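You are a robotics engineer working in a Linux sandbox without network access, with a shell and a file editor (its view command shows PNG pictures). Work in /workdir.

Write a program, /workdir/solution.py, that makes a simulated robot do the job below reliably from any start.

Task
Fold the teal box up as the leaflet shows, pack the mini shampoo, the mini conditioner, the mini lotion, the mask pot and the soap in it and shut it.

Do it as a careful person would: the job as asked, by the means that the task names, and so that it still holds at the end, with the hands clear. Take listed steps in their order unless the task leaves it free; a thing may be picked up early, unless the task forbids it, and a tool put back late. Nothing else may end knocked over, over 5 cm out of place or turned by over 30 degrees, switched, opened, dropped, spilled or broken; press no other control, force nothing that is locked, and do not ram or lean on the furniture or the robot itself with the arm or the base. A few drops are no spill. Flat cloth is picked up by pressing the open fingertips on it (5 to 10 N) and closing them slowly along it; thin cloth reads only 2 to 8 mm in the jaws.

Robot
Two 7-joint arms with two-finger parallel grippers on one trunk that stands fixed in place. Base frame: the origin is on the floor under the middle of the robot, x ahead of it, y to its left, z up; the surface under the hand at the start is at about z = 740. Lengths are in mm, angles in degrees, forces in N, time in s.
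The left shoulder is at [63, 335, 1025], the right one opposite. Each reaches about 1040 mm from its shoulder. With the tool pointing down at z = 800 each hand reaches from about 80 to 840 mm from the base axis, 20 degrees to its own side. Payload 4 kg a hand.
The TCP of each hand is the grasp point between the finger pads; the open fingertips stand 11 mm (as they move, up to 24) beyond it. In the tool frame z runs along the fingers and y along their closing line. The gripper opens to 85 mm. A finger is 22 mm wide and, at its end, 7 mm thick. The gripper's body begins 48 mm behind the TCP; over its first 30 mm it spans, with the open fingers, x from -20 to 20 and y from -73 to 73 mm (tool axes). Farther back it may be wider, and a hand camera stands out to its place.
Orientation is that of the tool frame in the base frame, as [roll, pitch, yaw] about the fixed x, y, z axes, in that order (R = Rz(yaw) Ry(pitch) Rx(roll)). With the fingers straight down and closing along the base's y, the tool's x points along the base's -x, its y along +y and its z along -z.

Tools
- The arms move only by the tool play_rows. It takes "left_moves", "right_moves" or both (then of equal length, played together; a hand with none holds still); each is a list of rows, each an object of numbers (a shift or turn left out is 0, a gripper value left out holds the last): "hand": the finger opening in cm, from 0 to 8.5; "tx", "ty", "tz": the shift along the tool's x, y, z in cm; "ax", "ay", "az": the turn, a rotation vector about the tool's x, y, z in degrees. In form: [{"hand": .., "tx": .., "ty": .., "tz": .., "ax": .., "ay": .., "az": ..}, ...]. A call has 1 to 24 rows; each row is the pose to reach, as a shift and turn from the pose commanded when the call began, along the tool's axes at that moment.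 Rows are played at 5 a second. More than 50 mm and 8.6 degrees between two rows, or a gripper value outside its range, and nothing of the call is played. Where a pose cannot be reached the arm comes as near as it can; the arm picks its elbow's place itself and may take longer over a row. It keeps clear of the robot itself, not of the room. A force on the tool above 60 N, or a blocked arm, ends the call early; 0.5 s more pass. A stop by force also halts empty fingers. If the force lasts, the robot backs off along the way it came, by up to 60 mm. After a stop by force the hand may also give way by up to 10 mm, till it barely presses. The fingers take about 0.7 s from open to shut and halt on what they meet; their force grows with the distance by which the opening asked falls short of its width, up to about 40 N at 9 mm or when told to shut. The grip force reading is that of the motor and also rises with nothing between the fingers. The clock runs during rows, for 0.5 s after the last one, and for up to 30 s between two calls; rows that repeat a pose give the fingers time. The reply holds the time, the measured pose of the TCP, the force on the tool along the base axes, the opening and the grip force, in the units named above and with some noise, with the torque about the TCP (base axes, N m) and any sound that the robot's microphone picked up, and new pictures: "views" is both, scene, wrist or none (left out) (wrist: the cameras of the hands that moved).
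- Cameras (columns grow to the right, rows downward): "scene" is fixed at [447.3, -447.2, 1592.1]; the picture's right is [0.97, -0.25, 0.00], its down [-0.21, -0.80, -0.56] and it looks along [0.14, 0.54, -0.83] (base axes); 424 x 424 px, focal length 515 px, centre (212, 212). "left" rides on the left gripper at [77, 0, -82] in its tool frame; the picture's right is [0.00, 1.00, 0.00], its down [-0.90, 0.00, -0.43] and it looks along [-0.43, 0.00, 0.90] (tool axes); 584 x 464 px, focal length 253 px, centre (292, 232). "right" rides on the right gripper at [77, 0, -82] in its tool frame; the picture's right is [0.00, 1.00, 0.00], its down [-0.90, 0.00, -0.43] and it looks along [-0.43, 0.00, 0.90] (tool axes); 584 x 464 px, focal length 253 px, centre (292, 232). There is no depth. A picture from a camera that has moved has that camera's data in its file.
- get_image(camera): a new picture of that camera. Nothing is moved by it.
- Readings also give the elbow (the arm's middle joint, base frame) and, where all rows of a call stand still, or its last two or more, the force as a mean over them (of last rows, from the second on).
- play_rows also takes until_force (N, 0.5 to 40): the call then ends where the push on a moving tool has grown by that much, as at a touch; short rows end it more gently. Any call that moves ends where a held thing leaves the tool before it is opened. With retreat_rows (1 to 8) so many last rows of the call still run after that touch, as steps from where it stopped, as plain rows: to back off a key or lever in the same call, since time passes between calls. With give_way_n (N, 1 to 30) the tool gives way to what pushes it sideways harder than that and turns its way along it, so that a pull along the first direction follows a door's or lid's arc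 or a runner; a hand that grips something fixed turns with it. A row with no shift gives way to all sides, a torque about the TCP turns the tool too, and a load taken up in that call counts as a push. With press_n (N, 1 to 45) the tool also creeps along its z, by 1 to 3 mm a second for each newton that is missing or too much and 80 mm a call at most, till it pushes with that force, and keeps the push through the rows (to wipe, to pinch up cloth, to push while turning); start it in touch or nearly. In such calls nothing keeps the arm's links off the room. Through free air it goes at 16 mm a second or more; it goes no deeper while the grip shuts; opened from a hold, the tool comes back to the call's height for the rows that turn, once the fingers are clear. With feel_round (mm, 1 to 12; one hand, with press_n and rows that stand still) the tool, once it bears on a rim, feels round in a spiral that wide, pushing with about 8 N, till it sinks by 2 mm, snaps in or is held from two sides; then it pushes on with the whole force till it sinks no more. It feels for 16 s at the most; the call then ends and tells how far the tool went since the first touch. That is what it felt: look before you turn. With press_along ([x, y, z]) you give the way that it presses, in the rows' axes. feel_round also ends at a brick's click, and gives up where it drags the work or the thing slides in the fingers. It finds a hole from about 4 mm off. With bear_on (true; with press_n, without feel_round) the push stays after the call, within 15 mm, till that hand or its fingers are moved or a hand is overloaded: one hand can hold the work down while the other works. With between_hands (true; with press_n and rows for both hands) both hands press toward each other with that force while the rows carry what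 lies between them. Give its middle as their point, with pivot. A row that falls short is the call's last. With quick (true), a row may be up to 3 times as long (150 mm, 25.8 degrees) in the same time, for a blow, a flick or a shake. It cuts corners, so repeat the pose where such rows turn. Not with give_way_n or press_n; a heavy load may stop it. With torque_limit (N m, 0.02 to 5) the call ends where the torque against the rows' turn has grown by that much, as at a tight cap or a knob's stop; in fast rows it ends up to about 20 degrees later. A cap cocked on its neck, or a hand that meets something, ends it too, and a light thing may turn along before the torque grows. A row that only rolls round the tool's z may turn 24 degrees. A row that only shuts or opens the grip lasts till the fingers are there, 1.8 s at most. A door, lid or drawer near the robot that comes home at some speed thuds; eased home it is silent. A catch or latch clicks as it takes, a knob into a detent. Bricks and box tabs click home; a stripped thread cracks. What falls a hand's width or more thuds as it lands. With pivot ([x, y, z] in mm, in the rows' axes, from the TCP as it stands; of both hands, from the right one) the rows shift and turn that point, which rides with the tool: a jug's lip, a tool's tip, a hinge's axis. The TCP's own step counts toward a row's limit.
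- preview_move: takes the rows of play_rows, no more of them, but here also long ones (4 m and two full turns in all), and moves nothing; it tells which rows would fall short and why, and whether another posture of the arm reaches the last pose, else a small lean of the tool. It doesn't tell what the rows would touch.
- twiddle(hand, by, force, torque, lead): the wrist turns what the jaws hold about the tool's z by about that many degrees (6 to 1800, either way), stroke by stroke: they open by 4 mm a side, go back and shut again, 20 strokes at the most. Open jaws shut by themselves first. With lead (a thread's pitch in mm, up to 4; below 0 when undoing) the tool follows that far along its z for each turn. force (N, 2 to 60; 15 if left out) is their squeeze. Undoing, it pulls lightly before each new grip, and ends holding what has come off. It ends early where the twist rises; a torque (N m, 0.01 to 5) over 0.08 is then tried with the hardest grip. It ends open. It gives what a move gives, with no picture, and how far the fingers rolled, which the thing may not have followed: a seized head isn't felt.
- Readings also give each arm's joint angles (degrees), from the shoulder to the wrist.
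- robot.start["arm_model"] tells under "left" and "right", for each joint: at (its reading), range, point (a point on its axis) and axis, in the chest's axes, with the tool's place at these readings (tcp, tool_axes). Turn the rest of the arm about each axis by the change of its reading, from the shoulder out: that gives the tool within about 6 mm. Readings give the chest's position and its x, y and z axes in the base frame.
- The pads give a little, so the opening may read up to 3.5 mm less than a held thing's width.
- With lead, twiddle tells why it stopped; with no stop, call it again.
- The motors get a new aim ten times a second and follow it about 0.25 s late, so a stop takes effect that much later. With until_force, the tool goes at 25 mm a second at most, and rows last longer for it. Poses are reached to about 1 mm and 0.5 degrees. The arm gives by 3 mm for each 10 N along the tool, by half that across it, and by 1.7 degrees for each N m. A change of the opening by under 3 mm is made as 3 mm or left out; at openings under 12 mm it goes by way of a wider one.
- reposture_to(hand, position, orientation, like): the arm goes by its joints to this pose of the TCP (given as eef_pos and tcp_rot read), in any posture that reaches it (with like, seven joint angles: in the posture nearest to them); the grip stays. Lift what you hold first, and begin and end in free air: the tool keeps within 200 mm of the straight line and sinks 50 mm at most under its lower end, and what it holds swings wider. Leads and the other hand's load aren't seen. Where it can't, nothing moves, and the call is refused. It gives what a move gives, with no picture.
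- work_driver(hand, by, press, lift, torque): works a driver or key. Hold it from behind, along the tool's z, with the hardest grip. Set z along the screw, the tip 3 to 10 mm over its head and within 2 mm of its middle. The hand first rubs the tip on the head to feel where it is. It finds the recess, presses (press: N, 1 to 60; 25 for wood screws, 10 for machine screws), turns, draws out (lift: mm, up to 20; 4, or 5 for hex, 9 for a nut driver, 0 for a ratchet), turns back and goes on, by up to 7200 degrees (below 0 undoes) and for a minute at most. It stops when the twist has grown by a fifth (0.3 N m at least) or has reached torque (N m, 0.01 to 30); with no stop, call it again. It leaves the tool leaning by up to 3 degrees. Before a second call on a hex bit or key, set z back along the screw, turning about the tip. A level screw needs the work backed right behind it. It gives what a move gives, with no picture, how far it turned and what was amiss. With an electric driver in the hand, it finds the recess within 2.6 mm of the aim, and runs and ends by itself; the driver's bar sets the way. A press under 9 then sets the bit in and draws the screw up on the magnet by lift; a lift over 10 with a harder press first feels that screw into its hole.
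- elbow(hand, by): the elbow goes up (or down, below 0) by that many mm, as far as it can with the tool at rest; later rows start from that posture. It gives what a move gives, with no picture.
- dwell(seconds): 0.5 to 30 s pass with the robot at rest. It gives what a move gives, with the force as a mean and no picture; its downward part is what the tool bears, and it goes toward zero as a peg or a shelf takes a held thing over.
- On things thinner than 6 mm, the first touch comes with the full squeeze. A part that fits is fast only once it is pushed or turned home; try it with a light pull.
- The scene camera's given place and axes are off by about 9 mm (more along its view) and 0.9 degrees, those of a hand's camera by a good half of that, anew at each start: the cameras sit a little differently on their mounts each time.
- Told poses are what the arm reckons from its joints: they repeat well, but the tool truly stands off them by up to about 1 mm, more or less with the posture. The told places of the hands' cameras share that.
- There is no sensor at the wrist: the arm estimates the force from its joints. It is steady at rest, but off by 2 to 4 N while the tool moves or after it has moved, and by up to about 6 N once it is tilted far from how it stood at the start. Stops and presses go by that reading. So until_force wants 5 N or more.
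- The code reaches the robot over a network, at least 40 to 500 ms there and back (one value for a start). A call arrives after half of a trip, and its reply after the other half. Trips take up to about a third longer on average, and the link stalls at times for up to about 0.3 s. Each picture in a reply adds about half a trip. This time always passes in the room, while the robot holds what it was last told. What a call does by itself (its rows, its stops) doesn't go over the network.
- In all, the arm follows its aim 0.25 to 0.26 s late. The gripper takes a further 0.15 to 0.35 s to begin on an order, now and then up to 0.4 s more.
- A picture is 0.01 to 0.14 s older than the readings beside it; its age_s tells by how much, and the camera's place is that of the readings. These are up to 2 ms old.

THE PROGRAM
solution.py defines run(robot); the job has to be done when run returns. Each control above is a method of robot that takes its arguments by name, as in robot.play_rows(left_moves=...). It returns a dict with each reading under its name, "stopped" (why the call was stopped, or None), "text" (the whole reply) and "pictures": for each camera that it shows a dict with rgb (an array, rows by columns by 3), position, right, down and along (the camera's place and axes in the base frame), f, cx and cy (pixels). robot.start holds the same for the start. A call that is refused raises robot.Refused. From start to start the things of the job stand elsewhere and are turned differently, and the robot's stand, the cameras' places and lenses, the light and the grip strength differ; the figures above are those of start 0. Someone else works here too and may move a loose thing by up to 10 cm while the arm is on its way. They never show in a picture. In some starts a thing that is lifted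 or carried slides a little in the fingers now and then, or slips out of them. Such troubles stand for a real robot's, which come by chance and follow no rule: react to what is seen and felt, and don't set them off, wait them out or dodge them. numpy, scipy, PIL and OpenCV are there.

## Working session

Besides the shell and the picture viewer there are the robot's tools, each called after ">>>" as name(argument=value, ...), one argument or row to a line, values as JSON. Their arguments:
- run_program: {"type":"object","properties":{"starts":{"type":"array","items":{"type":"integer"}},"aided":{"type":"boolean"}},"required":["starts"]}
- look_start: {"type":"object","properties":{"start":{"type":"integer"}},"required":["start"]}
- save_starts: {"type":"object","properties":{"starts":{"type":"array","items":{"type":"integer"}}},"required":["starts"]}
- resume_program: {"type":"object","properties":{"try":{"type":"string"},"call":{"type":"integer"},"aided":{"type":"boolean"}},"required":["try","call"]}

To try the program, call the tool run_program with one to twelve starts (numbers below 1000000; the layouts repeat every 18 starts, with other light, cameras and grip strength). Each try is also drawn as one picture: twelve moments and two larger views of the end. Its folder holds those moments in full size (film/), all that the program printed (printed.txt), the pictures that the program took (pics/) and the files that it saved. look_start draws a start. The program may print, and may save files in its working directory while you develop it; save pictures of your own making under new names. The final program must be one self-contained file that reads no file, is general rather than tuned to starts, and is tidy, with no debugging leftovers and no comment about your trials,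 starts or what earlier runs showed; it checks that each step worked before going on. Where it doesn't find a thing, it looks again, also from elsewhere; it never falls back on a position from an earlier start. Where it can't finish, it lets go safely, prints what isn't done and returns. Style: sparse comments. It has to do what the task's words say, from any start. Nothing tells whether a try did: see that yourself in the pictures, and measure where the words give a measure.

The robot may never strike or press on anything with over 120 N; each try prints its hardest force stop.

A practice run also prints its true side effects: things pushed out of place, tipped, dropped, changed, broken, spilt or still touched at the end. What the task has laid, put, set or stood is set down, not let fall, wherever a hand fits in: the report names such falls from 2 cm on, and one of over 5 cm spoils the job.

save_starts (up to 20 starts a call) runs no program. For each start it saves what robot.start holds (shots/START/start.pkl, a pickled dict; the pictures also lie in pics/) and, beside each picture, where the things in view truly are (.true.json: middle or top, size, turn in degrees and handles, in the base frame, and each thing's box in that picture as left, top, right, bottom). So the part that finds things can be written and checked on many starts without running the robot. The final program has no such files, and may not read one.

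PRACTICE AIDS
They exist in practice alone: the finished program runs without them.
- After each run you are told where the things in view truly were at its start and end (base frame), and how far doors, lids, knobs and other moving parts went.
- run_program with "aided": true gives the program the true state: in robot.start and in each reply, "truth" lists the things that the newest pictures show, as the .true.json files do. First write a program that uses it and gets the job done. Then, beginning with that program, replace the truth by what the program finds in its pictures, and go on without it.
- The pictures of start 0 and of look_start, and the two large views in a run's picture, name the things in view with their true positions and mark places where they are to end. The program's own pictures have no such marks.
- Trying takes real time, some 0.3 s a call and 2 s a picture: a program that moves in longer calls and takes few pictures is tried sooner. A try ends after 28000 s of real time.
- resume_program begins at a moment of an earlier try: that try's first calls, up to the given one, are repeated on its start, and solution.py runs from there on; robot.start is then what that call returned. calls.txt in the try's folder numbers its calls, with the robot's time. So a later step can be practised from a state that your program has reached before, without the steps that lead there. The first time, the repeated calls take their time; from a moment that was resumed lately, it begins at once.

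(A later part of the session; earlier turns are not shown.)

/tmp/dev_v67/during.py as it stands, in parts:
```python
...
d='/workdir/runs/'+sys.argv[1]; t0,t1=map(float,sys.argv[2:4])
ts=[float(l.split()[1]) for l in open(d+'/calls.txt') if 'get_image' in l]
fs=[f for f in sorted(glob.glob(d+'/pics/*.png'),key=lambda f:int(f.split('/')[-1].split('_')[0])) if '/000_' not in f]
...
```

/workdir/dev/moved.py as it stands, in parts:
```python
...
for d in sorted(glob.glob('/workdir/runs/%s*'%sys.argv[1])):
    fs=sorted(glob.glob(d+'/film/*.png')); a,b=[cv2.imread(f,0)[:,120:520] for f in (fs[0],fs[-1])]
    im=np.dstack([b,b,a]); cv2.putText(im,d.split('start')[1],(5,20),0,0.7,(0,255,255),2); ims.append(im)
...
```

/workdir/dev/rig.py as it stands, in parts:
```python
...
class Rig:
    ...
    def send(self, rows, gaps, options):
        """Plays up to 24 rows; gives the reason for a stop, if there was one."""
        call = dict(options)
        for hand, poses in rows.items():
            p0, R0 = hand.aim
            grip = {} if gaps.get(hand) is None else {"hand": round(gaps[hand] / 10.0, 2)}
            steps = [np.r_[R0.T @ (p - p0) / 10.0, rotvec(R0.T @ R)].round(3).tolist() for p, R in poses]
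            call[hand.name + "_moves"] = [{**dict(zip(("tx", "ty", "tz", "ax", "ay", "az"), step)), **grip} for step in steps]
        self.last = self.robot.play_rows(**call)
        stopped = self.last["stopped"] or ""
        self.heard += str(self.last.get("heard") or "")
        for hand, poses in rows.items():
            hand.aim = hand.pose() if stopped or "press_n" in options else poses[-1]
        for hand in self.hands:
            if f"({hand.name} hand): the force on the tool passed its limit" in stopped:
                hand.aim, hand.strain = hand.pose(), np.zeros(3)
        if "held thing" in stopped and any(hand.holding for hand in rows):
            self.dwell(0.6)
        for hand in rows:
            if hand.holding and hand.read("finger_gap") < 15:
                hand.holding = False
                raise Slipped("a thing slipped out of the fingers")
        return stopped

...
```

View /workdir/pics/v.png

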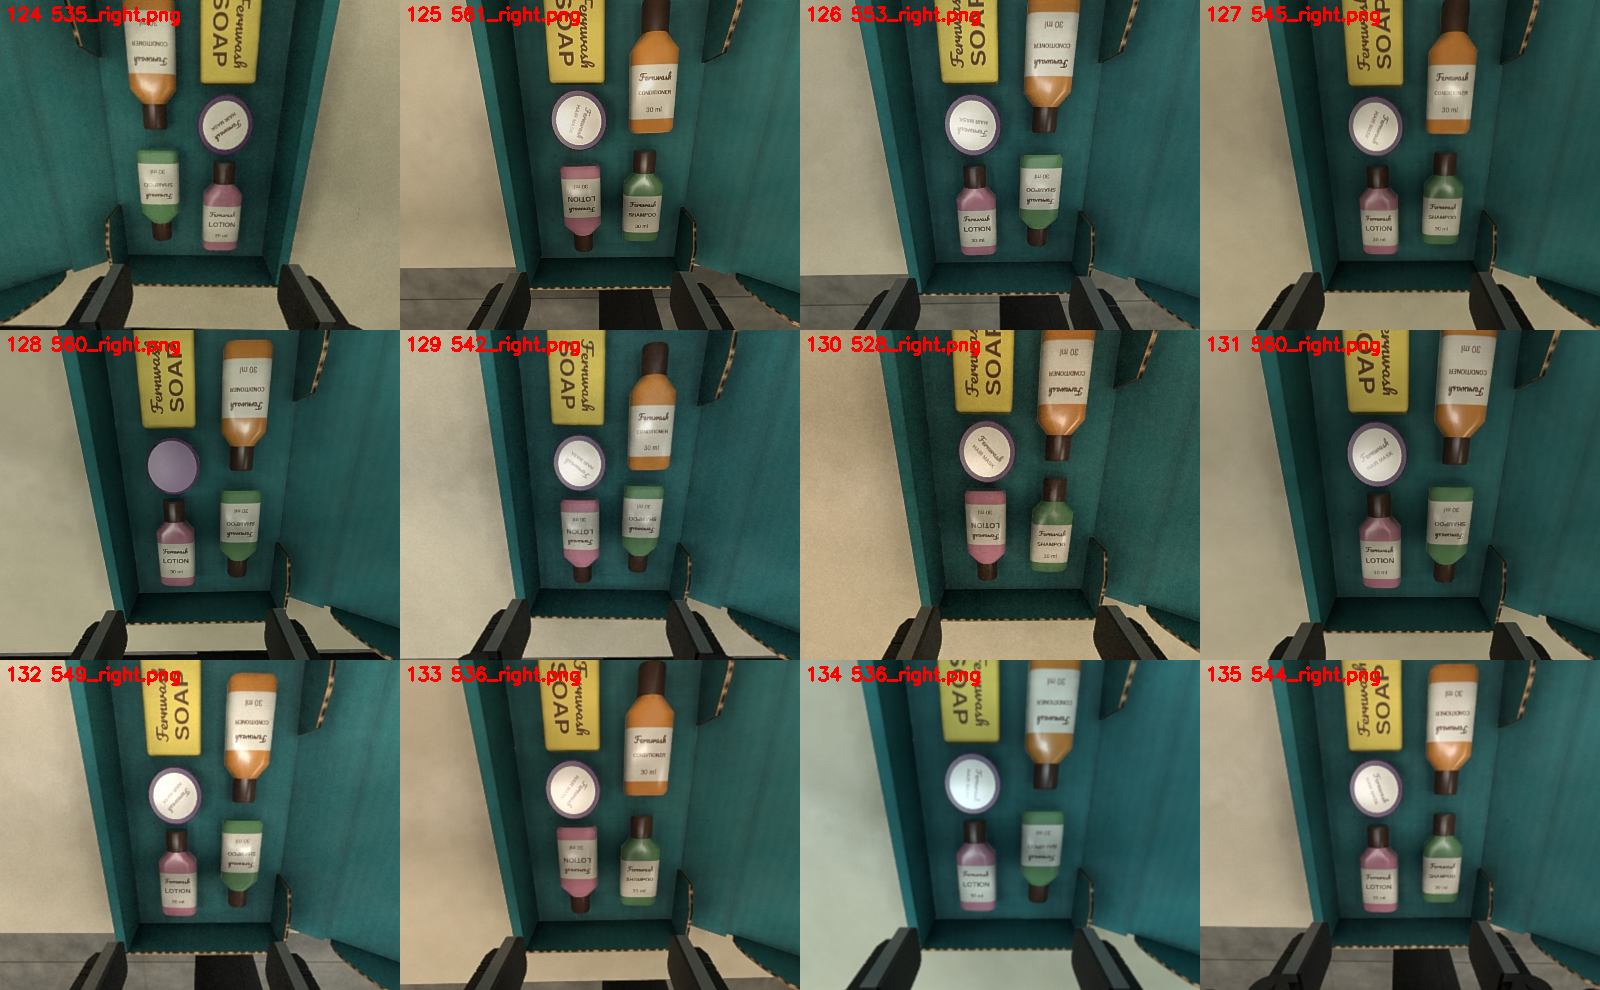

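View /workdir/pics/a.png

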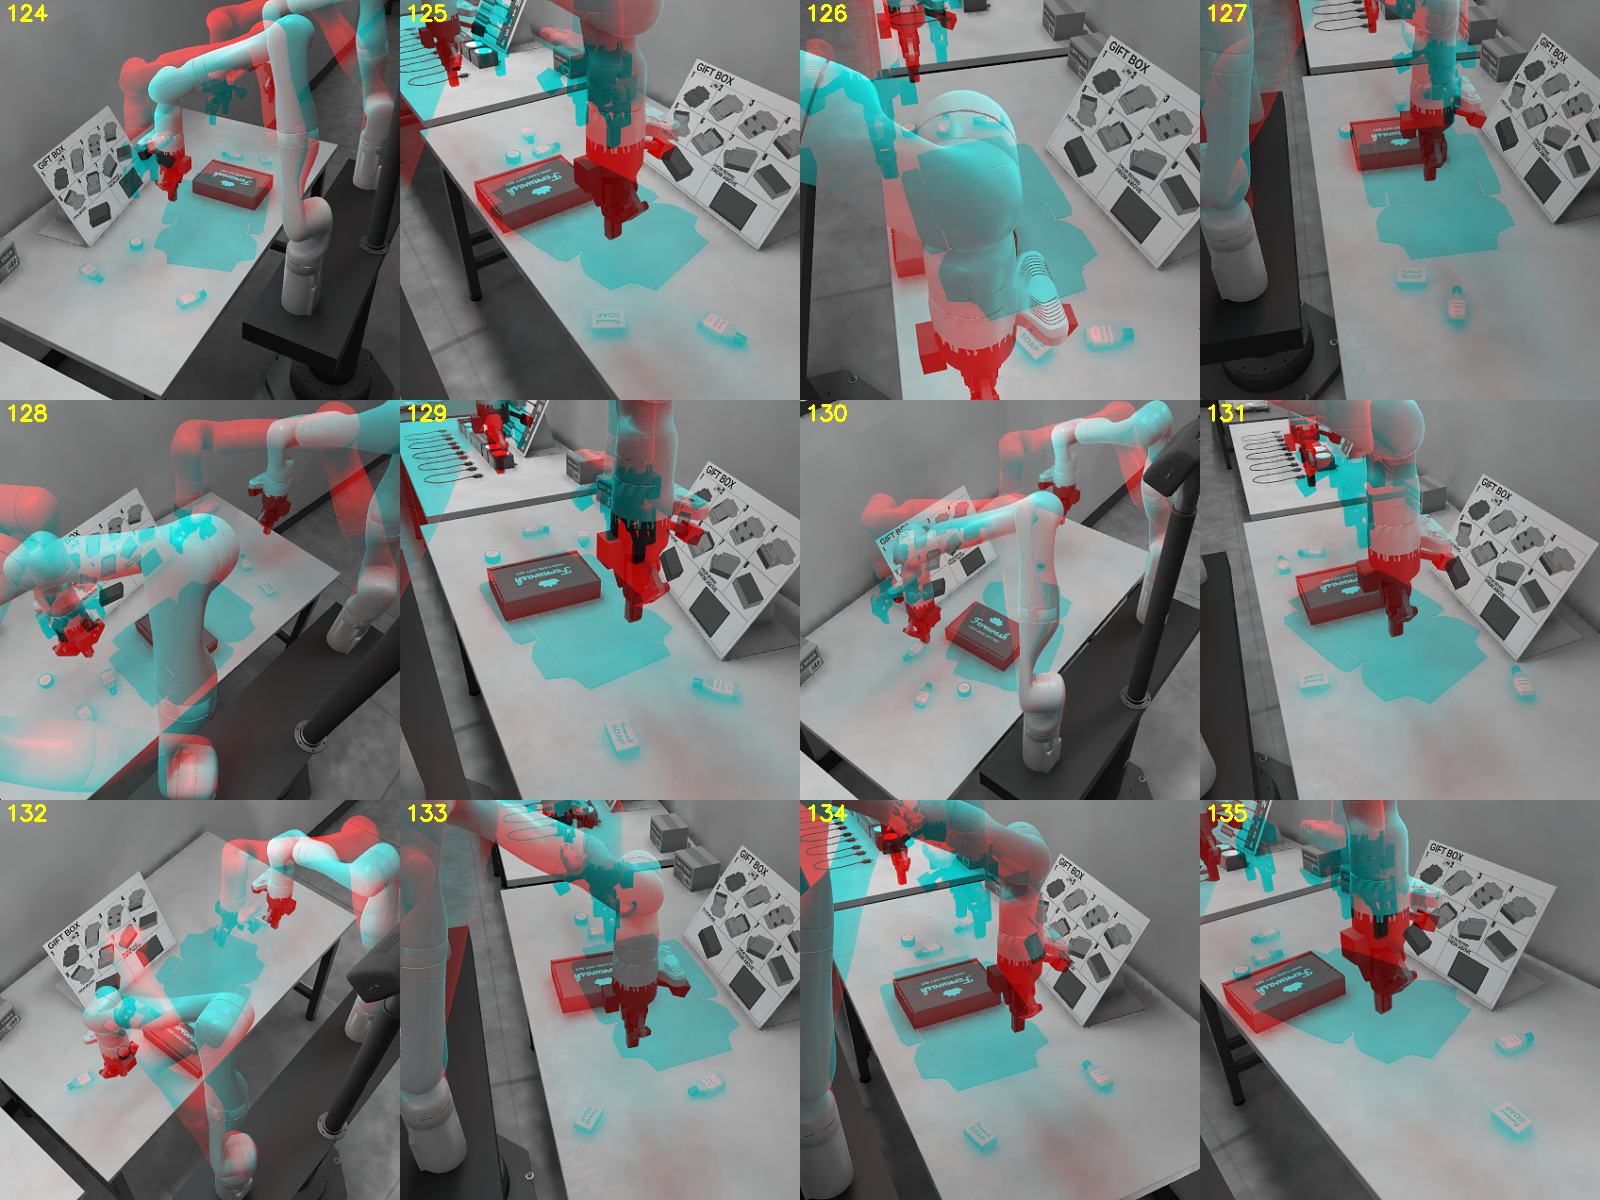

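```bash
cd /workdir/dev; cat during.py; for s in "128 715 790" "134 730 790" "135 835 900"; do set -- $s; echo == $1; awk -v a=$2 -v b=$3 '$2>a && $2<b {printf "%s:%.0f:%s ", $1,$2,$4}' ../runs/068_start$1/calls.txt | sed 's/play_rows/p/g; s/get_image/I/g'; echo; done; head -5 ../runs/068_start128/calls.txt; ls ../runs/068_start128/pics | sed -n '/^4[5-9]/p;/^5/p' | grep png | tr '\n' ' '
```

```text
"""during.py RUNFOLDER T0 T1 : the pictures taken between two times."""
import cv2,numpy as np,glob,json,sys
d='/workdir/runs/'+sys.argv[1]; t0,t1=map(float,sys.argv[2:4])
ts=[float(l.split()[1]) for l in open(d+'/calls.txt') if 'get_image' in l]
fs=[f for f in sorted(glob.glob(d+'/pics/*.png'),key=lambda f:int(f.split('/')[-1].split('_')[0])) if '/000_' not in f]
print(len(ts),len(fs)); ims=[]
for t,f in zip(ts,fs):
    if t0<t<t1:
        im=cv2.resize(cv2.imread(f),(408,324)); cv2.putText(im,'%s %.0f'%(f.split('/')[-1][:-4],t),(5,20),0,0.6,(0,0,255),2); ims.append(im)
        print(f[-14:],np.round(json.load(open(f[:-3]+'json'))['position']))
while len(ims)%4: ims.append(ims[0]*0)
cv2.imwrite('/workdir/pics/v.png',np.vstack([np.hstack(ims[k:k+4]) for k in range(0,len(ims),4)]))
== 128
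447:715:p 448:716:p 449:716:I 450:720:p 451:721:p 452:723:p 453:724:p 454:724:I 455:726:p 456:727:p 457:729:p 458:731:p 459:732:p 460:736:p 461:737:dwell 462:738:p 463:740:p 464:740:I 465:741:p 466:743:p 467:743:I 468:744:p 469:746:p 470:747:p 471:749:p 472:750:p 473:752:p 474:754:p 475:754:I 476:754:I 477:755:p 478:758:p 479:759:p 480:761:p 481:763:p 482:764:p 483:764:I 484:767:p 485:769:p 486:769:I 487:771:p 488:772:p 489:774:p 490:776:p 491:777:p 492:783:p 493:784:p 494:786:p 495:786:I 496:786:I 497:787:p 498:788:p 499:788:p 
== 134
447:733:p 448:734:p 449:738:p 450:739:p 451:739:I 452:740:p 453:741:p 454:743:p 455:745:p 456:746:p 457:751:p 458:752:dwell 459:754:p 460:756:p 461:756:I 462:757:p 463:759:p 464:759:I 465:760:p 466:761:p 467:763:p 468:765:p 469:766:p 470:771:p 471:772:p 472:772:I 473:772:I 474:773:p 475:776:p 476:778:p 477:779:p 478:781:p 479:782:p 480:782:I 481:784:p 482:784:I 483:785:p 484:785:I 485:786:p 486:790:p 487:790:I 
== 135
449:835:p 450:836:p 451:837:I 452:840:p 453:844:p 454:845:p 455:845:I 456:848:p 457:849:p 458:851:p 459:853:p 460:855:p 461:859:p 462:860:dwell 463:862:p 464:864:p 465:864:I 466:866:p 467:868:p 468:868:I 469:870:p 470:872:p 471:874:p 472:876:p 473:878:p 474:882:p 475:885:p 476:885:I 477:886:I 478:888:p 479:891:p 480:892:p 481:894:p 482:896:p 483:898:p 484:899:p 485:899:I 
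1 1.2 s play_rows
2 3.5 s reposture_to
3 10.9 s reposture_to
4 11.0 s get_image
5 11.1 s get_image
455_left.png 458_left.png 467_left.png 468_right.png 476_left.png 481_right.png 490_left.png 491_right.png 498_right.png 503_left.png 514_left.png 517_left.png 525_left.png 526_right.png 533_left.png 537_right.png 546_left.png 547_right.png 556_right.png 558_right.png 560_right.png 564_left.png 565_right.png 582_left.png 583_right.png 
```

```bash
cd /workdir/dev; python3 during.py 068_start128 720 770; cp ../pics/v.png /tmp/a.png; python3 during.py 068_start134 738 783; cp ../pics/v.png /tmp/b.png; python3 during.py 068_start135 843 900; python3 -c "
import cv2,numpy as np
ims=[cv2.imread(f) for f in ('/tmp/a.png','/tmp/b.png','/workdir/pics/v.png')]
im=np.vstack(ims); cv2.imwrite('/workdir/pics/v.png',cv2.resize(im,None,fx=.8,fy=.8,interpolation=cv2.INTER_AREA))"
```

```text
97 97
s/503_left.png [650. 430. 937.]
s/514_left.png [521. 204. 976.]
s/517_left.png [508. 246. 938.]
s/525_left.png [523.  88. 916.]
/526_right.png [ 518. -339. 1064.]
s/533_left.png [512.  74. 973.]
/537_right.png [ 428. -449.  937.]
95 95
/502_right.png [ 328. -296.  937.]
/512_right.png [ 710. -147.  975.]
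/515_right.png [ 711. -217. 1052.]
s/524_left.png [ 516.  339. 1065.]
/525_right.png [603.  87. 916.]
/532_right.png [532.  72. 973.]
96 96
/509_right.png [ 592. -424.  937.]
/519_right.png [ 722. -205.  974.]
/522_right.png [ 722. -263.  936.]
s/531_left.png [ 517.  340. 1066.]
/532_right.png [613.  93. 916.]
/540_right.png [543.  78. 972.]
```

View /workdir/pics/v.png

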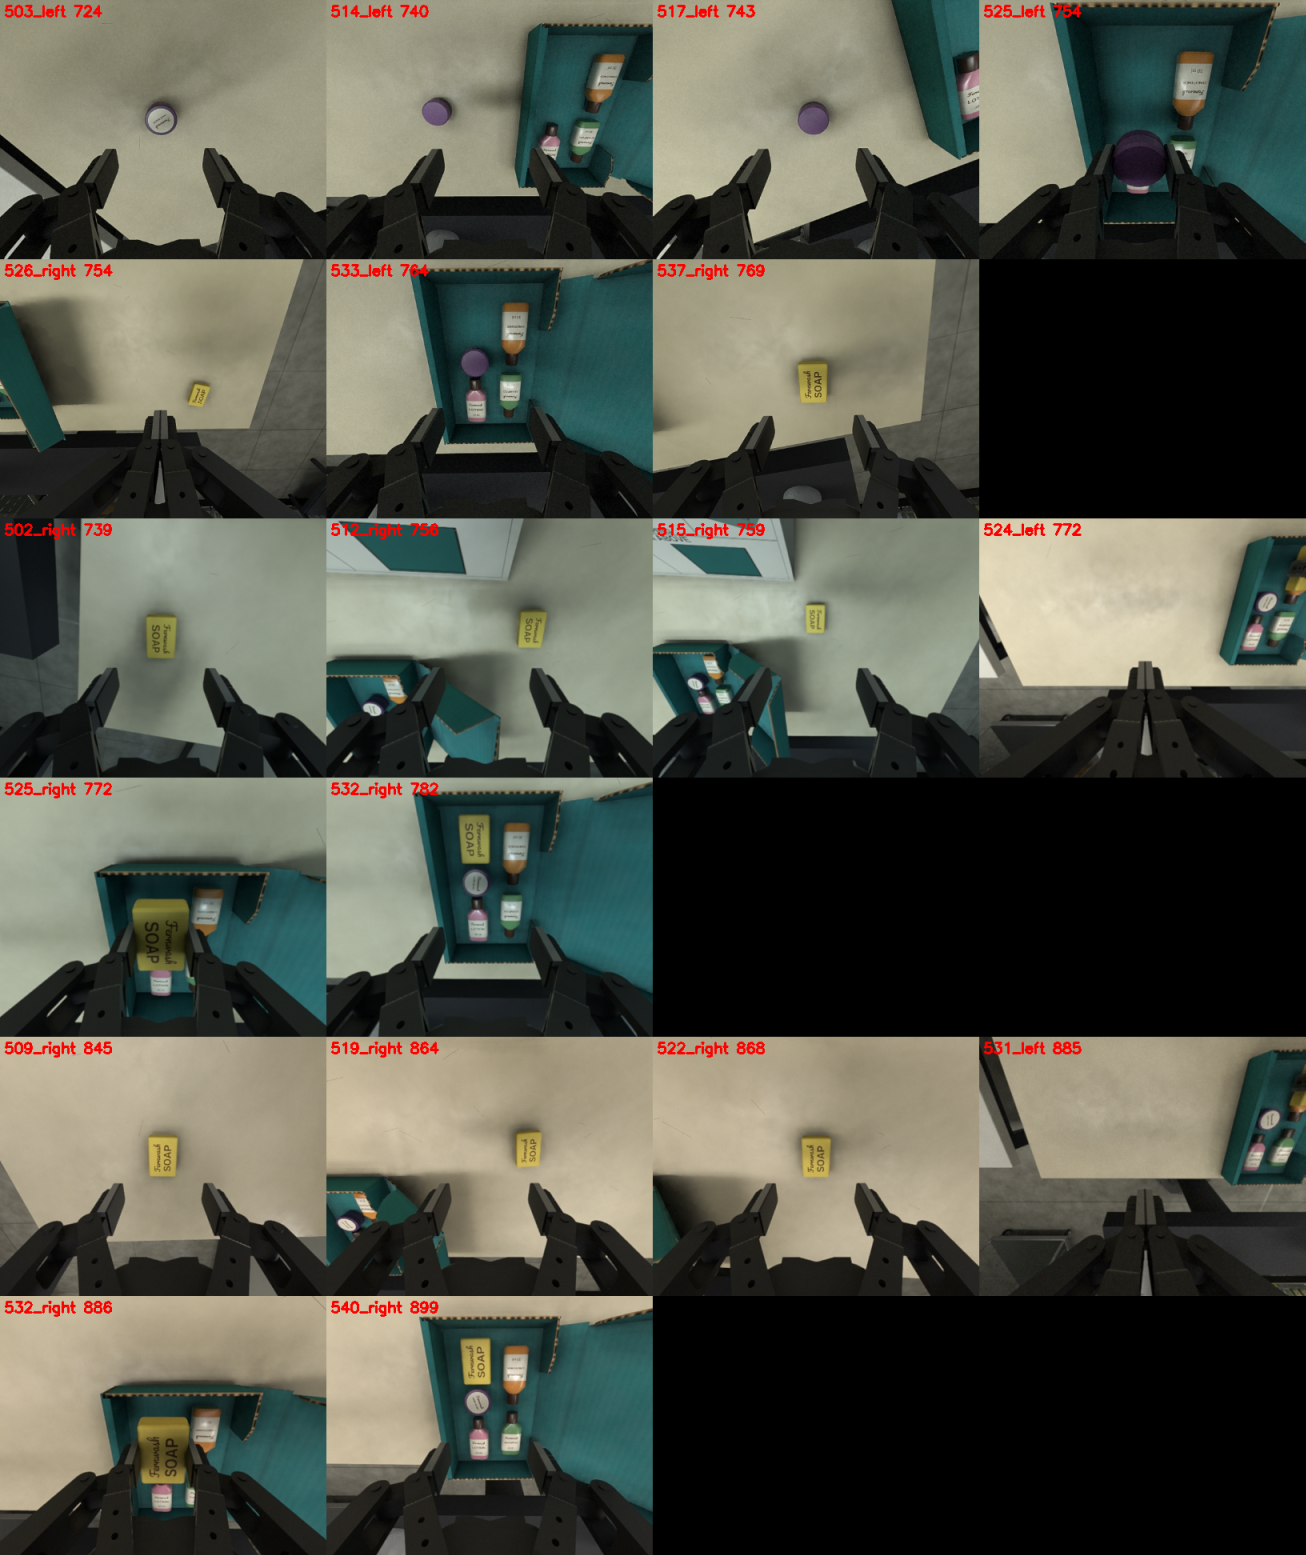

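```bash
cd /workdir/dev; cat > x21.py <<'EOF'
from off import *
# rectify the leaflet from the sharpest survey picture
import re
d='/workdir/runs/068_start129'
best=[]
for f in sorted(glob.glob(d+'/pics/0[0-2]*.png')):
    im=cv2.imread(f); best.append(cv2.putText(cv2.resize(im,(292,232)),os.path.basename(f),(5,20),0,.6,(0,0,255),2))
while len(best)%5: best.append(best[0]*0)
fs=sorted(glob.glob(d+'/film/*.png')); print(fs[-3:],[cv2.imread(f).shape for f in fs[-3:]])
im=cv2.imread(fs[-1]); print(im.shape)
cv2.imwrite('/workdir/pics/v.png',cv2.resize(im[50:280,370:560],None,fx=5,fy=5,interpolation=cv2.INTER_CUBIC))
EOF
python3 x21.py
```

```text
['/workdir/runs/068_start129/film/09_751s.png', '/workdir/runs/068_start129/film/10_880s.png', '/workdir/runs/068_start129/film/11_1007s.png'] [(400, 640, 3), (400, 640, 3), (400, 640, 3)]
(400, 640, 3)
```

View /workdir/pics/v.png

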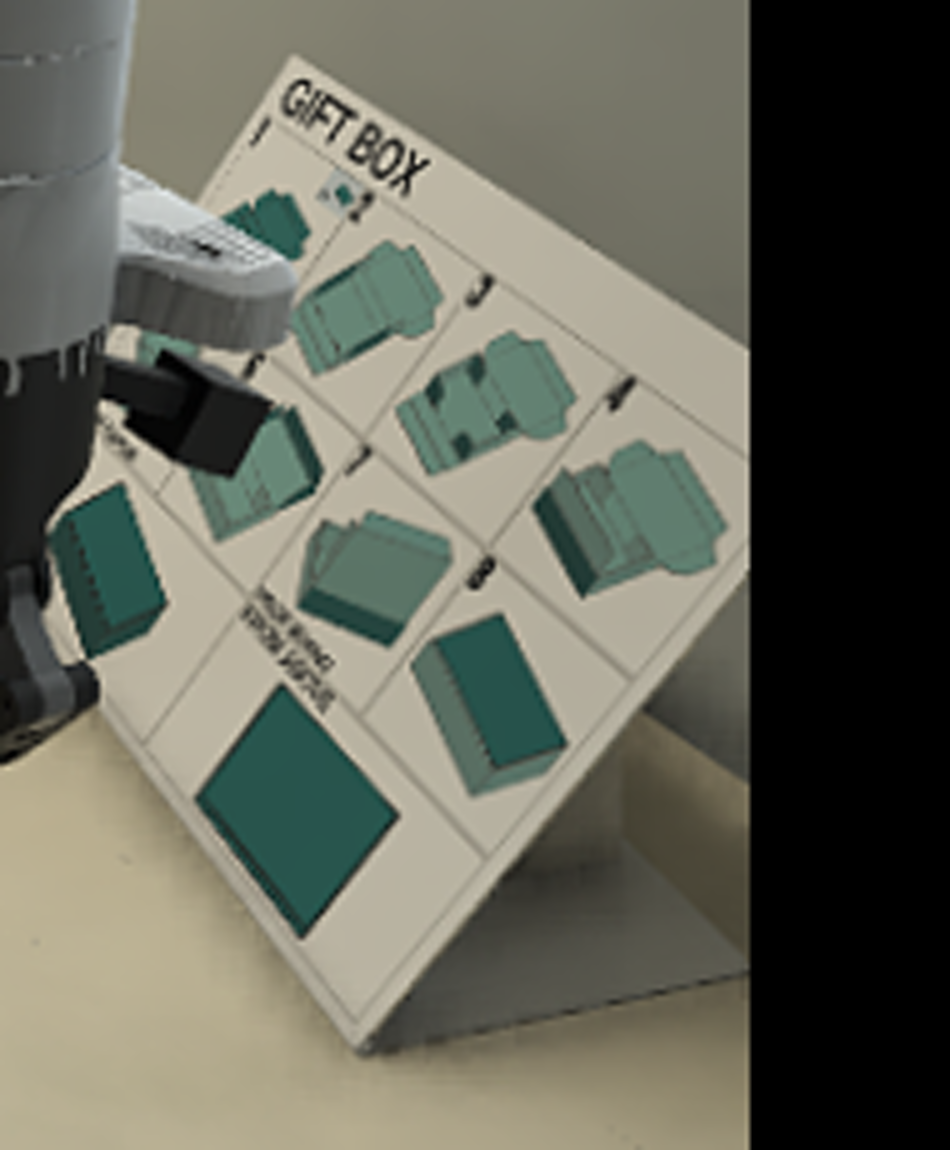

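>>> run_program(
  starts=[136,137,138,139,140,141,142,143,144,145,146,147],
)

```text
start 136: the program ran to its end; ended at 967 s after 560 calls; force stops 1, the hardest at 60 N; side effects: none; picture: runs/069_start136/film.png
truly, at the start (base frame, mm): teal box middle [371.0, 102.0, 741.0], turned 171.0 degrees; mini shampoo middle [636.0, 476.0, 750.0], turned -95.0 degrees; teal box inside top [371.0, 100.0, 743.0], turned 171.0 degrees; mini conditioner middle [581.0, 378.0, 750.0], turned 10.0 degrees; mini lotion middle [467.0, -278.0, 750.0], turned 34.0 degrees; mask pot middle [338.0, 432.0, 751.0], turned -65.0 degrees; soap middle [286.0, -272.0, 750.0], turned 126.0 degrees; teal box back wall middle [354.0, 1.0, 741.0], turned to -0.0 degrees (shut 90.0, open 0.0); teal box lid middle [338.0, -95.0, 741.0], turned to 0.0 degrees (shut 90.0, open 0.0); teal box left back ear middle [494.0, -22.0, 741.0], turned to 0.0 degrees (shut 90.0, open 0.0); teal box left lid wing middle [467.0, -120.0, 741.0], turned to 0.0 degrees (shut 90.0, open 0.0); teal box lid flap middle [323.0, -186.0, 741.0], turned to 0.0 degrees (shut 90.0, open 0.0); teal box inner wall middle [397.0, 259.0, 741.0], turned to -0.0 degrees (shut 90.0, open 0.0); teal box right back ear middle [214.0, 24.0, 741.0], turned to 0.0 degrees (shut 90.0, open 0.0); teal box right lid wing middle [208.0, -77.0, 741.0], turned to 0.0 degrees (shut 90.0, open 0.0); teal box left side middle [511.0, 78.0, 741.0], turned to 0.0 degrees (shut 90.0, open 0.0)
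truly, at the end (base frame, mm): teal box middle [412.0, 77.0, 741.0], turned -179.0 degrees; teal box wall top middle [411.0, 151.0, 793.0], turned to 88.5 degrees (shut 90.0, open 0.0); teal box front wall middle [411.0, 154.0, 767.0], turned to 89.4 degrees (shut 90.0, open 0.0); teal box lid flap middle [411.0, 143.0, 770.0], turned to 86.7 degrees (shut 90.0, open 0.0); teal box lid middle [412.0, 70.0, 792.0], turned to 93.0 degrees (shut 90.0, open 0.0); teal box left lid wing middle [524.0, 75.0, 772.0], turned to 89.7 degrees (shut 90.0, open 0.0); teal box left side middle [528.0, 79.0, 767.0], turned to 89.4 degrees (shut 90.0, open 0.0); teal box right lid wing middle [300.0, 72.0, 772.0], turned to 90.7 degrees (shut 90.0, open 0.0); teal box right side middle [295.0, 76.0, 767.0], turned to 89.4 degrees (shut 90.0, open 0.0); teal box back wall middle [413.0, 0.0, 767.0], turned to 87.6 degrees (shut 90.0, open 0.0); leaflet middle [735.0, 82.0, 873.0], turned -99.0 degrees
truly, parts that move: teal box back wall turns from 90 (shut) to 0 (open) degrees: -0 at the start, -1 to 90.5 on the way, 87.6 at the end; teal box lid turns from 90 (shut) to 0 (open) degrees: 0 at the start, -1.8 to 93 on the way, 93 at the end; teal box left back ear turns from 90 (shut) to 0 (open) degrees: 0 at the start, -68.8 to 156.3 on the way, 89.4 at the end; teal box left lid wing turns from 90 (shut) to 0 (open) degrees: 0 at the start, 0 to 158.7 on the way, 89.7 at the end; teal box lid flap turns from 90 (shut) to 0 (open) degrees: 0 at the start, 0 to 113.5 on the way, 86.7 at the end; teal box inner wall turns from 90 (shut) to 0 (open) degrees: -0 at the start, -0 to 136.7 on the way, 90.7 at the end; teal box right back ear turns from 90 (shut) to 0 (open) degrees: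 0 at the start, -72.7 to 155.9 on the way, 89.4 at the end; teal box right lid wing turns from 90 (shut) to 0 (open) degrees: 0 at the start, 0 to 160.3 on the way, 90.7 at the end
The box is folded, packed and shut.

start 137: the program ran to its end; ended at 1031 s after 568 calls; force stops 0; side effects: none; picture: runs/069_start137/film.png
truly, at the start (base frame, mm): teal box middle [548.0, 80.0, 741.0], turned 54.0 degrees; mini shampoo middle [696.0, 312.0, 750.0], turned -26.0 degrees; teal box inside top [547.0, 81.0, 743.0], turned 54.0 degrees; mini conditioner middle [757.0, 440.0, 750.0], turned -31.0 degrees; mini lotion middle [409.0, -190.0, 750.0], turned -81.0 degrees; mask pot middle [493.0, 453.0, 751.0], turned -177.0 degrees; soap middle [592.0, -184.0, 750.0], turned 112.0 degrees; teal box left front ear middle [546.0, -95.0, 741.0], turned to -0.0 degrees (shut 90.0, open 0.0); teal box left side middle [464.0, -34.0, 741.0], turned to 0.0 degrees (shut 90.0, open 0.0); teal box front wall middle [631.0, 19.0, 741.0], turned to -0.0 degrees (shut 90.0, open 0.0); teal box wall top middle [654.0, 2.0, 741.0], turned to -0.0 degrees (shut 90.0, open 0.0); teal box inner wall middle [677.0, -15.0, 741.0], turned to -0.0 degrees (shut 90.0, open 0.0); teal box right lid wing middle [463.0, 306.0, 741.0], turned to 0.0 degrees (shut 90.0, open 0.0); teal box left back ear middle [382.0, 26.0, 741.0], turned to 0.0 degrees (shut 90.0, open 0.0); teal box right back ear middle [551.0, 255.0, 741.0], turned to 0.0 degrees (shut 90.0, open 0.0); teal box back wall middle [466.0, 141.0, 741.0], turned to -0.0 degrees (shut 90.0, open 0.0)
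truly, at the end (base frame, mm): teal box inside top [457.0, -77.0, 743.0], turned 0.0 degrees; teal box wall top middle [457.0, -152.0, 793.0], turned to 88.5 degrees (shut 90.0, open 0.0); teal box front wall middle [457.0, -155.0, 767.0], turned to 89.4 degrees (shut 90.0, open 0.0); teal box inner wall middle [457.0, -148.0, 768.0], turned to 90.7 degrees (shut 90.0, open 0.0); teal box lid flap middle [457.0, -144.0, 769.0], turned to 86.3 degrees (shut 90.0, open 0.0); teal box lid middle [457.0, -71.0, 791.0], turned to 93.4 degrees (shut 90.0, open 0.0); teal box left side middle [341.0, -78.0, 767.0], turned to 89.4 degrees (shut 90.0, open 0.0); teal box right lid wing middle [569.0, -75.0, 772.0], turned to 90.0 degrees (shut 90.0, open 0.0); teal box right side middle [574.0, -79.0, 767.0], turned to 89.4 degrees (shut 90.0, open 0.0); teal box back wall middle [458.0, -1.0, 767.0], turned to 87.6 degrees (shut 90.0, open 0.0)
truly, parts that move: teal box left front ear turns from 90 (shut) to 0 (open) degrees: -0 at the start, -71.1 to 164.5 on the way, 89.6 at the end; teal box left side turns from 90 (shut) to 0 (open) degrees: 0 at the start, -0.6 to 158.7 on the way, 89.4 at the end; teal box front wall turns from 90 (shut) to 0 (open) degrees: -0 at the start, -0.2 to 90.6 on the way, 89.4 at the end; teal box wall top turns from 90 (shut) to 0 (open) degrees: -0 at the start, -0.2 to 90 on the way, 88.5 at the end; teal box inner wall turns from 90 (shut) to 0 (open) degrees: -0 at the start, -0 to 136.6 on the way, 90.7 at the end; teal box right lid wing turns from 90 (shut) to 0 (open) degrees: 0 at the start, 0 to 159.8 on the way, 90 at the end; teal box left back ear turns from 90 (shut) to 0 (open) degrees: 0 at the start, -71.1 to 157.1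 on the way, 89.4 at the end; teal box right back ear turns from 90 (shut) to 0 (open) degrees: 0 at the start, -69.8 to 156.6 on the way, 89.5 at the end
The box is folded, packed and shut.

start 138: the program ran to its end; ended at 1024 s after 569 calls; force stops 0; side effects: none; picture: runs/069_start138/film.png
truly, at the start (base frame, mm): teal box middle [437.0, 0.0, 741.0], turned 149.0 degrees; mini shampoo middle [307.0, 234.0, 750.0], turned 142.0 degrees; teal box inside top [436.0, -1.0, 743.0], turned 149.0 degrees; mini conditioner middle [617.0, 217.0, 750.0], turned 96.0 degrees; mini lotion middle [511.0, -378.0, 750.0], turned 35.0 degrees; mask pot middle [565.0, 330.0, 751.0], turned 119.0 degrees; soap middle [495.0, -499.0, 750.0], turned -100.0 degrees; teal box inner wall middle [518.0, 137.0, 741.0], turned to -0.0 degrees (shut 90.0, open 0.0); teal box wall top middle [504.0, 113.0, 741.0], turned to -0.0 degrees (shut 90.0, open 0.0); teal box front wall middle [489.0, 88.0, 741.0], turned to -0.0 degrees (shut 90.0, open 0.0); teal box left lid wing middle [446.0, -241.0, 741.0], turned to 0.0 degrees (shut 90.0, open 0.0); teal box right front ear middle [367.0, 161.0, 741.0], turned to -0.0 degrees (shut 90.0, open 0.0); teal box left back ear middle [507.0, -160.0, 741.0], turned to 0.0 degrees (shut 90.0, open 0.0); teal box left front ear middle [611.0, 16.0, 741.0], turned to -0.0 degrees (shut 90.0, open 0.0); teal box lid middle [335.0, -171.0, 741.0], turned to -0.0 degrees (shut 90.0, open 0.0); teal box lid flap middle [287.0, -250.0, 741.0], turned to 0.0 degrees (shut 90.0, open 0.0)
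truly, at the end (base frame, mm): teal box middle [456.0, 76.0, 741.0], turned 179.0 degrees; teal box inside top [456.0, 74.0, 743.0], turned 179.0 degrees; teal box wall top middle [457.0, 149.0, 793.0], turned to 88.2 degrees (shut 90.0, open 0.0); teal box front wall middle [458.0, 153.0, 767.0], turned to 89.4 degrees (shut 90.0, open 0.0); teal box lid flap middle [457.0, 141.0, 770.0], turned to 86.9 degrees (shut 90.0, open 0.0); teal box lid middle [456.0, 69.0, 792.0], turned to 92.8 degrees (shut 90.0, open 0.0); teal box right side middle [339.0, 78.0, 767.0], turned to 89.3 degrees (shut 90.0, open 0.0); teal box left lid wing middle [568.0, 70.0, 773.0], turned to 89.5 degrees (shut 90.0, open 0.0); teal box left side middle [573.0, 74.0, 767.0], turned to 89.3 degrees (shut 90.0, open 0.0); teal box back wall middle [455.0, -2.0, 767.0], turned to 87.5 degrees (shut 90.0, open 0.0)
truly, parts that move: teal box inner wall turns from 90 (shut) to 0 (open) degrees: -0 at the start, -0 to 137.1 on the way, 91 at the end; teal box wall top turns from 90 (shut) to 0 (open) degrees: -0 at the start, -0.2 to 89.7 on the way, 88.2 at the end; teal box front wall turns from 90 (shut) to 0 (open) degrees: -0 at the start, -0.2 to 90.6 on the way, 89.4 at the end; teal box left lid wing turns from 90 (shut) to 0 (open) degrees: 0 at the start, 0 to 157.3 on the way, 89.5 at the end; teal box right front ear turns from 90 (shut) to 0 (open) degrees: -0 at the start, -69 to 163.4 on the way, 89.6 at the end; teal box left back ear turns from 90 (shut) to 0 (open) degrees: 0 at the start, -69.4 to 160.9 on the way, 89.5 at the end; teal box left front ear turns from 90 (shut) to 0 (open) degrees: -0 at the start, -69.4 to 158.1 on the way, 89.6 at the end; teal box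 lid turns from 90 (shut) to 0 (open) degrees: -0 at the start, -0.1 to 92.8 on the way, 92.8 at the end
The box is folded, packed and shut.

start 139: the program ran to its end; ended at 1021 s after 562 calls; force stops 0; side effects: none; picture: runs/069_start139/film.png
truly, at the start (base frame, mm): teal box middle [481.0, 81.0, 741.0], turned 170.0 degrees; mini shampoo middle [652.0, 458.0, 750.0], turned 122.0 degrees; teal box inside top [481.0, 80.0, 743.0], turned 170.0 degrees; mini conditioner middle [334.0, 356.0, 750.0], turned -27.0 degrees; mini lotion middle [648.0, -231.0, 750.0], turned 31.0 degrees; mask pot middle [442.0, 464.0, 751.0], turned 176.0 degrees; soap middle [471.0, -302.0, 750.0], turned 49.0 degrees; teal box lid middle [445.0, -115.0, 741.0], turned to 0.0 degrees (shut 90.0, open 0.0); teal box back wall middle [463.0, -19.0, 741.0], turned to -0.0 degrees (shut 90.0, open 0.0); teal box lid flap middle [429.0, -206.0, 741.0], turned to 0.0 degrees (shut 90.0, open 0.0); teal box left lid wing middle [574.0, -141.0, 741.0], turned to 0.0 degrees (shut 90.0, open 0.0); teal box right lid wing middle [315.0, -94.0, 741.0], turned to 0.0 degrees (shut 90.0, open 0.0); teal box inner wall middle [510.0, 238.0, 741.0], turned to -0.0 degrees (shut 90.0, open 0.0); teal box wall top middle [505.0, 210.0, 741.0], turned to -0.0 degrees (shut 90.0, open 0.0); teal box left back ear middle [603.0, -44.0, 741.0], turned to 0.0 degrees (shut 90.0, open 0.0); teal box right back ear middle [323.0, 7.0, 741.0], turned to 0.0 degrees (shut 90.0, open 0.0)
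truly, at the end (base frame, mm): teal box middle [490.0, 84.0, 741.0], turned -180.0 degrees; teal box inside top [490.0, 83.0, 743.0], turned -180.0 degrees; teal box wall top middle [489.0, 158.0, 793.0], turned to 88.7 degrees (shut 90.0, open 0.0); teal box front wall middle [489.0, 161.0, 767.0], turned to 89.4 degrees (shut 90.0, open 0.0); teal box inner wall middle [489.0, 154.0, 768.0], turned to 90.5 degrees (shut 90.0, open 0.0); teal box lid flap middle [489.0, 150.0, 769.0], turned to 86.6 degrees (shut 90.0, open 0.0); teal box lid middle [490.0, 77.0, 792.0], turned to 93.1 degrees (shut 90.0, open 0.0); teal box right lid wing middle [378.0, 80.0, 772.0], turned to 91.4 degrees (shut 90.0, open 0.0); teal box right side middle [373.0, 84.0, 767.0], turned to 89.4 degrees (shut 90.0, open 0.0); teal box left side middle [606.0, 85.0, 767.0], turned to 89.7 degrees (shut 90.0, open 0.0); teal box back wall middle [490.0, 7.0, 767.0], turned to 87.6 degrees (shut 90.0, open 0.0)
truly, parts that move: teal box lid turns from 90 (shut) to 0 (open) degrees: 0 at the start, -3.9 to 93.1 on the way, 93.1 at the end; teal box back wall turns from 90 (shut) to 0 (open) degrees: -0 at the start, -0.5 to 90.5 on the way, 87.6 at the end; teal box lid flap turns from 90 (shut) to 0 (open) degrees: 0 at the start, 0 to 112.4 on the way, 86.6 at the end; teal box left lid wing turns from 90 (shut) to 0 (open) degrees: 0 at the start, 0 to 158.8 on the way, 89.9 at the end; teal box right lid wing turns from 90 (shut) to 0 (open) degrees: 0 at the start, 0 to 161.5 on the way, 91.4 at the end; teal box inner wall turns from 90 (shut) to 0 (open) degrees: -0 at the start, -0 to 137.5 on the way, 90.5 at the end; teal box wall top turns from 90 (shut) to 0 (open) degrees: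 -0 at the start, -0.1 to 91.1 on the way, 88.7 at the end; teal box left back ear turns from 90 (shut) to 0 (open) degrees: 0 at the start, -72.7 to 154.8 on the way, 89.4 at the end
The box is folded, packed and shut.

start 140: the program ran to its end; ended at 951 s after 581 calls; force stops 0; side effects: none; picture: runs/069_start140/film.png
truly, at the start (base frame, mm): teal box middle [645.0, 68.0, 741.0], turned 167.0 degrees; mini shampoo middle [459.0, 281.0, 750.0], turned 106.0 degrees; teal box inside top [645.0, 67.0, 743.0], turned 167.0 degrees; mini conditioner middle [774.0, 294.0, 750.0], turned 74.0 degrees; mini lotion middle [695.0, -360.0, 750.0], turned 49.0 degrees; mask pot middle [620.0, 355.0, 751.0], turned 5.0 degrees; soap middle [540.0, -349.0, 750.0], turned 80.0 degrees; teal box right front ear middle [529.0, 199.0, 741.0], turned to -0.0 degrees (shut 90.0, open 0.0); teal box right side middle [506.0, 99.0, 741.0], turned to 0.0 degrees (shut 90.0, open 0.0); teal box front wall middle [668.0, 168.0, 741.0], turned to -0.0 degrees (shut 90.0, open 0.0); teal box wall top middle [674.0, 196.0, 741.0], turned to -0.0 degrees (shut 90.0, open 0.0); teal box lid flap middle [582.0, -217.0, 741.0], turned to 0.0 degrees (shut 90.0, open 0.0); teal box inner wall middle [680.0, 224.0, 741.0], turned to -0.0 degrees (shut 90.0, open 0.0); teal box right lid wing middle [473.0, -101.0, 741.0], turned to 0.0 degrees (shut 90.0, open 0.0); teal box lid middle [602.0, -126.0, 741.0], turned to 0.0 degrees (shut 90.0, open 0.0); teal box right back ear middle [484.0, 0.0, 741.0], turned to 0.0 degrees (shut 90.0, open 0.0)
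truly, at the end (base frame, mm): teal box inside top [514.0, 85.0, 743.0], turned 179.0 degrees; teal box wall top middle [516.0, 160.0, 792.0], turned to 91.7 degrees (shut 90.0, open 0.0); teal box front wall middle [516.0, 164.0, 767.0], turned to 89.4 degrees (shut 90.0, open 0.0); teal box inner wall middle [516.0, 157.0, 767.0], turned to 87.5 degrees (shut 90.0, open 0.0); teal box lid flap middle [516.0, 152.0, 769.0], turned to 86.4 degrees (shut 90.0, open 0.0); teal box lid middle [514.0, 80.0, 791.0], turned to 93.4 degrees (shut 90.0, open 0.0); teal box right side middle [398.0, 89.0, 767.0], turned to 90.0 degrees (shut 90.0, open 0.0); teal box left side middle [631.0, 84.0, 767.0], turned to 89.9 degrees (shut 90.0, open 0.0); teal box back wall middle [512.0, 9.0, 767.0], turned to 87.6 degrees (shut 90.0, open 0.0)
truly, parts that move: teal box right front ear turns from 90 (shut) to 0 (open) degrees: -0 at the start, -71.8 to 160.6 on the way, 89.6 at the end; teal box right side turns from 90 (shut) to 0 (open) degrees: 0 at the start, -0.3 to 159 on the way, 90 at the end; teal box front wall turns from 90 (shut) to 0 (open) degrees: -0 at the start, -0.2 to 90.6 on the way, 89.4 at the end; teal box wall top turns from 90 (shut) to 0 (open) degrees: -0 at the start, -0.2 to 95 on the way, 91.7 at the end; teal box lid flap turns from 90 (shut) to 0 (open) degrees: 0 at the start, -0.1 to 112.2 on the way, 86.4 at the end; teal box inner wall turns from 90 (shut) to 0 (open) degrees: -0 at the start, -0 to 139.5 on the way, 87.5 at the end; teal box right lid wing turns from 90 (shut) to 0 (open) degrees: 0 at the start, -0.3 to 163.4 on the way, 92.3 at the end; teal box lid turns from 90 (shut) to 0 (open) degrees: 0 at the start, -0.2 to 93.4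 on the way, 93.4 at the end
The box is folded, packed and shut.

start 141: the program ran to its end; ended at 996 s after 598 calls; force stops 0; side effects: none; picture: runs/069_start141/film.png
truly, at the start (base frame, mm): teal box middle [467.0, 4.0, 741.0], turned 171.0 degrees; mini shampoo middle [490.0, 259.0, 750.0], turned 160.0 degrees; teal box inside top [467.0, 2.0, 743.0], turned 171.0 degrees; mini conditioner middle [589.0, 248.0, 750.0], turned -102.0 degrees; mini lotion middle [713.0, -424.0, 750.0], turned 31.0 degrees; mask pot middle [339.0, 216.0, 751.0], turned -103.0 degrees; soap middle [482.0, -406.0, 750.0], turned -176.0 degrees; teal box wall top middle [487.0, 133.0, 741.0], turned to -0.0 degrees (shut 90.0, open 0.0); teal box inner wall middle [491.0, 161.0, 741.0], turned to -0.0 degrees (shut 90.0, open 0.0); teal box front wall middle [482.0, 105.0, 741.0], turned to -0.0 degrees (shut 90.0, open 0.0); teal box right front ear middle [342.0, 126.0, 741.0], turned to -0.0 degrees (shut 90.0, open 0.0); teal box lid flap middle [423.0, -285.0, 741.0], turned to 0.0 degrees (shut 90.0, open 0.0); teal box lid middle [437.0, -193.0, 741.0], turned to 0.0 degrees (shut 90.0, open 0.0); teal box left lid wing middle [567.0, -216.0, 741.0], turned to 0.0 degrees (shut 90.0, open 0.0); teal box right side middle [327.0, 25.0, 741.0], turned to 0.0 degrees (shut 90.0, open 0.0); teal box back wall middle [452.0, -97.0, 741.0], turned to -0.0 degrees (shut 90.0, open 0.0)
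truly, at the end (base frame, mm): teal box inside top [461.0, 92.0, 743.0], turned -179.0 degrees; teal box wall top middle [460.0, 167.0, 793.0], turned to 88.4 degrees (shut 90.0, open 0.0); teal box front wall middle [460.0, 171.0, 767.0], turned to 89.4 degrees (shut 90.0, open 0.0); teal box inner wall middle [460.0, 164.0, 768.0], turned to 90.8 degrees (shut 90.0, open 0.0); teal box lid flap middle [460.0, 159.0, 769.0], turned to 86.4 degrees (shut 90.0, open 0.0); teal box lid middle [461.0, 87.0, 791.0], turned to 93.3 degrees (shut 90.0, open 0.0); teal box right lid wing middle [349.0, 89.0, 772.0], turned to 91.9 degrees (shut 90.0, open 0.0); teal box right side middle [344.0, 93.0, 767.0], turned to 90.4 degrees (shut 90.0, open 0.0); teal box left lid wing middle [573.0, 91.0, 772.0], turned to 89.7 degrees (shut 90.0, open 0.0); teal box left side middle [578.0, 95.0, 767.0], turned to 89.4 degrees (shut 90.0, open 0.0); teal box back wall middle [462.0, 16.0, 767.0], turned to 87.6 degrees (shut 90.0, open 0.0)
truly, parts that move: teal box wall top turns from 90 (shut) to 0 (open) degrees: -0 at the start, -0.1 to 91 on the way, 88.4 at the end; teal box inner wall turns from 90 (shut) to 0 (open) degrees: -0 at the start, -0 to 139.6 on the way, 90.8 at the end; teal box front wall turns from 90 (shut) to 0 (open) degrees: -0 at the start, -0.2 to 90.6 on the way, 89.4 at the end; teal box right front ear turns from 90 (shut) to 0 (open) degrees: -0 at the start, -78.4 to 158.1 on the way, 89.6 at the end; teal box lid flap turns from 90 (shut) to 0 (open) degrees: 0 at the start, 0 to 112.5 on the way, 86.4 at the end; teal box lid turns from 90 (shut) to 0 (open) degrees: 0 at the start, -0.1 to 93.3 on the way, 93.3 at the end; teal box left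 lid wing turns from 90 (shut) to 0 (open) degrees: 0 at the start, 0 to 159.1 on the way, 89.7 at the end; teal box right side turns from 90 (shut) to 0 (open) degrees: 0 at the start, 0 to 160.9 on the way, 90.4 at the end
The box is folded, packed and shut.

start 142: the program ran to its end; ended at 1068 s after 562 calls; force stops 0; side effects: none; picture: runs/069_start142/film.png
truly, at the start (base frame, mm): teal box middle [461.0, 36.0, 741.0], turned 18.0 degrees; mini shampoo middle [616.0, 511.0, 750.0], turned 77.0 degrees; teal box inside top [460.0, 38.0, 743.0], turned 18.0 degrees; mini conditioner middle [316.0, 460.0, 750.0], turned 149.0 degrees; mini lotion middle [555.0, -266.0, 750.0], turned -82.0 degrees; mask pot middle [578.0, 344.0, 751.0], turned 94.0 degrees; soap middle [433.0, -299.0, 750.0], turned 125.0 degrees; teal box inner wall middle [510.0, -115.0, 741.0], turned to -0.0 degrees (shut 90.0, open 0.0); teal box wall top middle [501.0, -88.0, 741.0], turned to -0.0 degrees (shut 90.0, open 0.0); teal box front wall middle [492.0, -61.0, 741.0], turned to -0.0 degrees (shut 90.0, open 0.0); teal box right front ear middle [627.0, -18.0, 741.0], turned to -0.0 degrees (shut 90.0, open 0.0); teal box right lid wing middle [524.0, 269.0, 741.0], turned to 0.0 degrees (shut 90.0, open 0.0); teal box left front ear middle [357.0, -105.0, 741.0], turned to -0.0 degrees (shut 90.0, open 0.0); teal box lid flap middle [371.0, 314.0, 741.0], turned to 0.0 degrees (shut 90.0, open 0.0); teal box lid middle [400.0, 226.0, 741.0], turned to 0.0 degrees (shut 90.0, open 0.0); teal box right side middle [596.0, 80.0, 741.0], turned to 0.0 degrees (shut 90.0, open 0.0)
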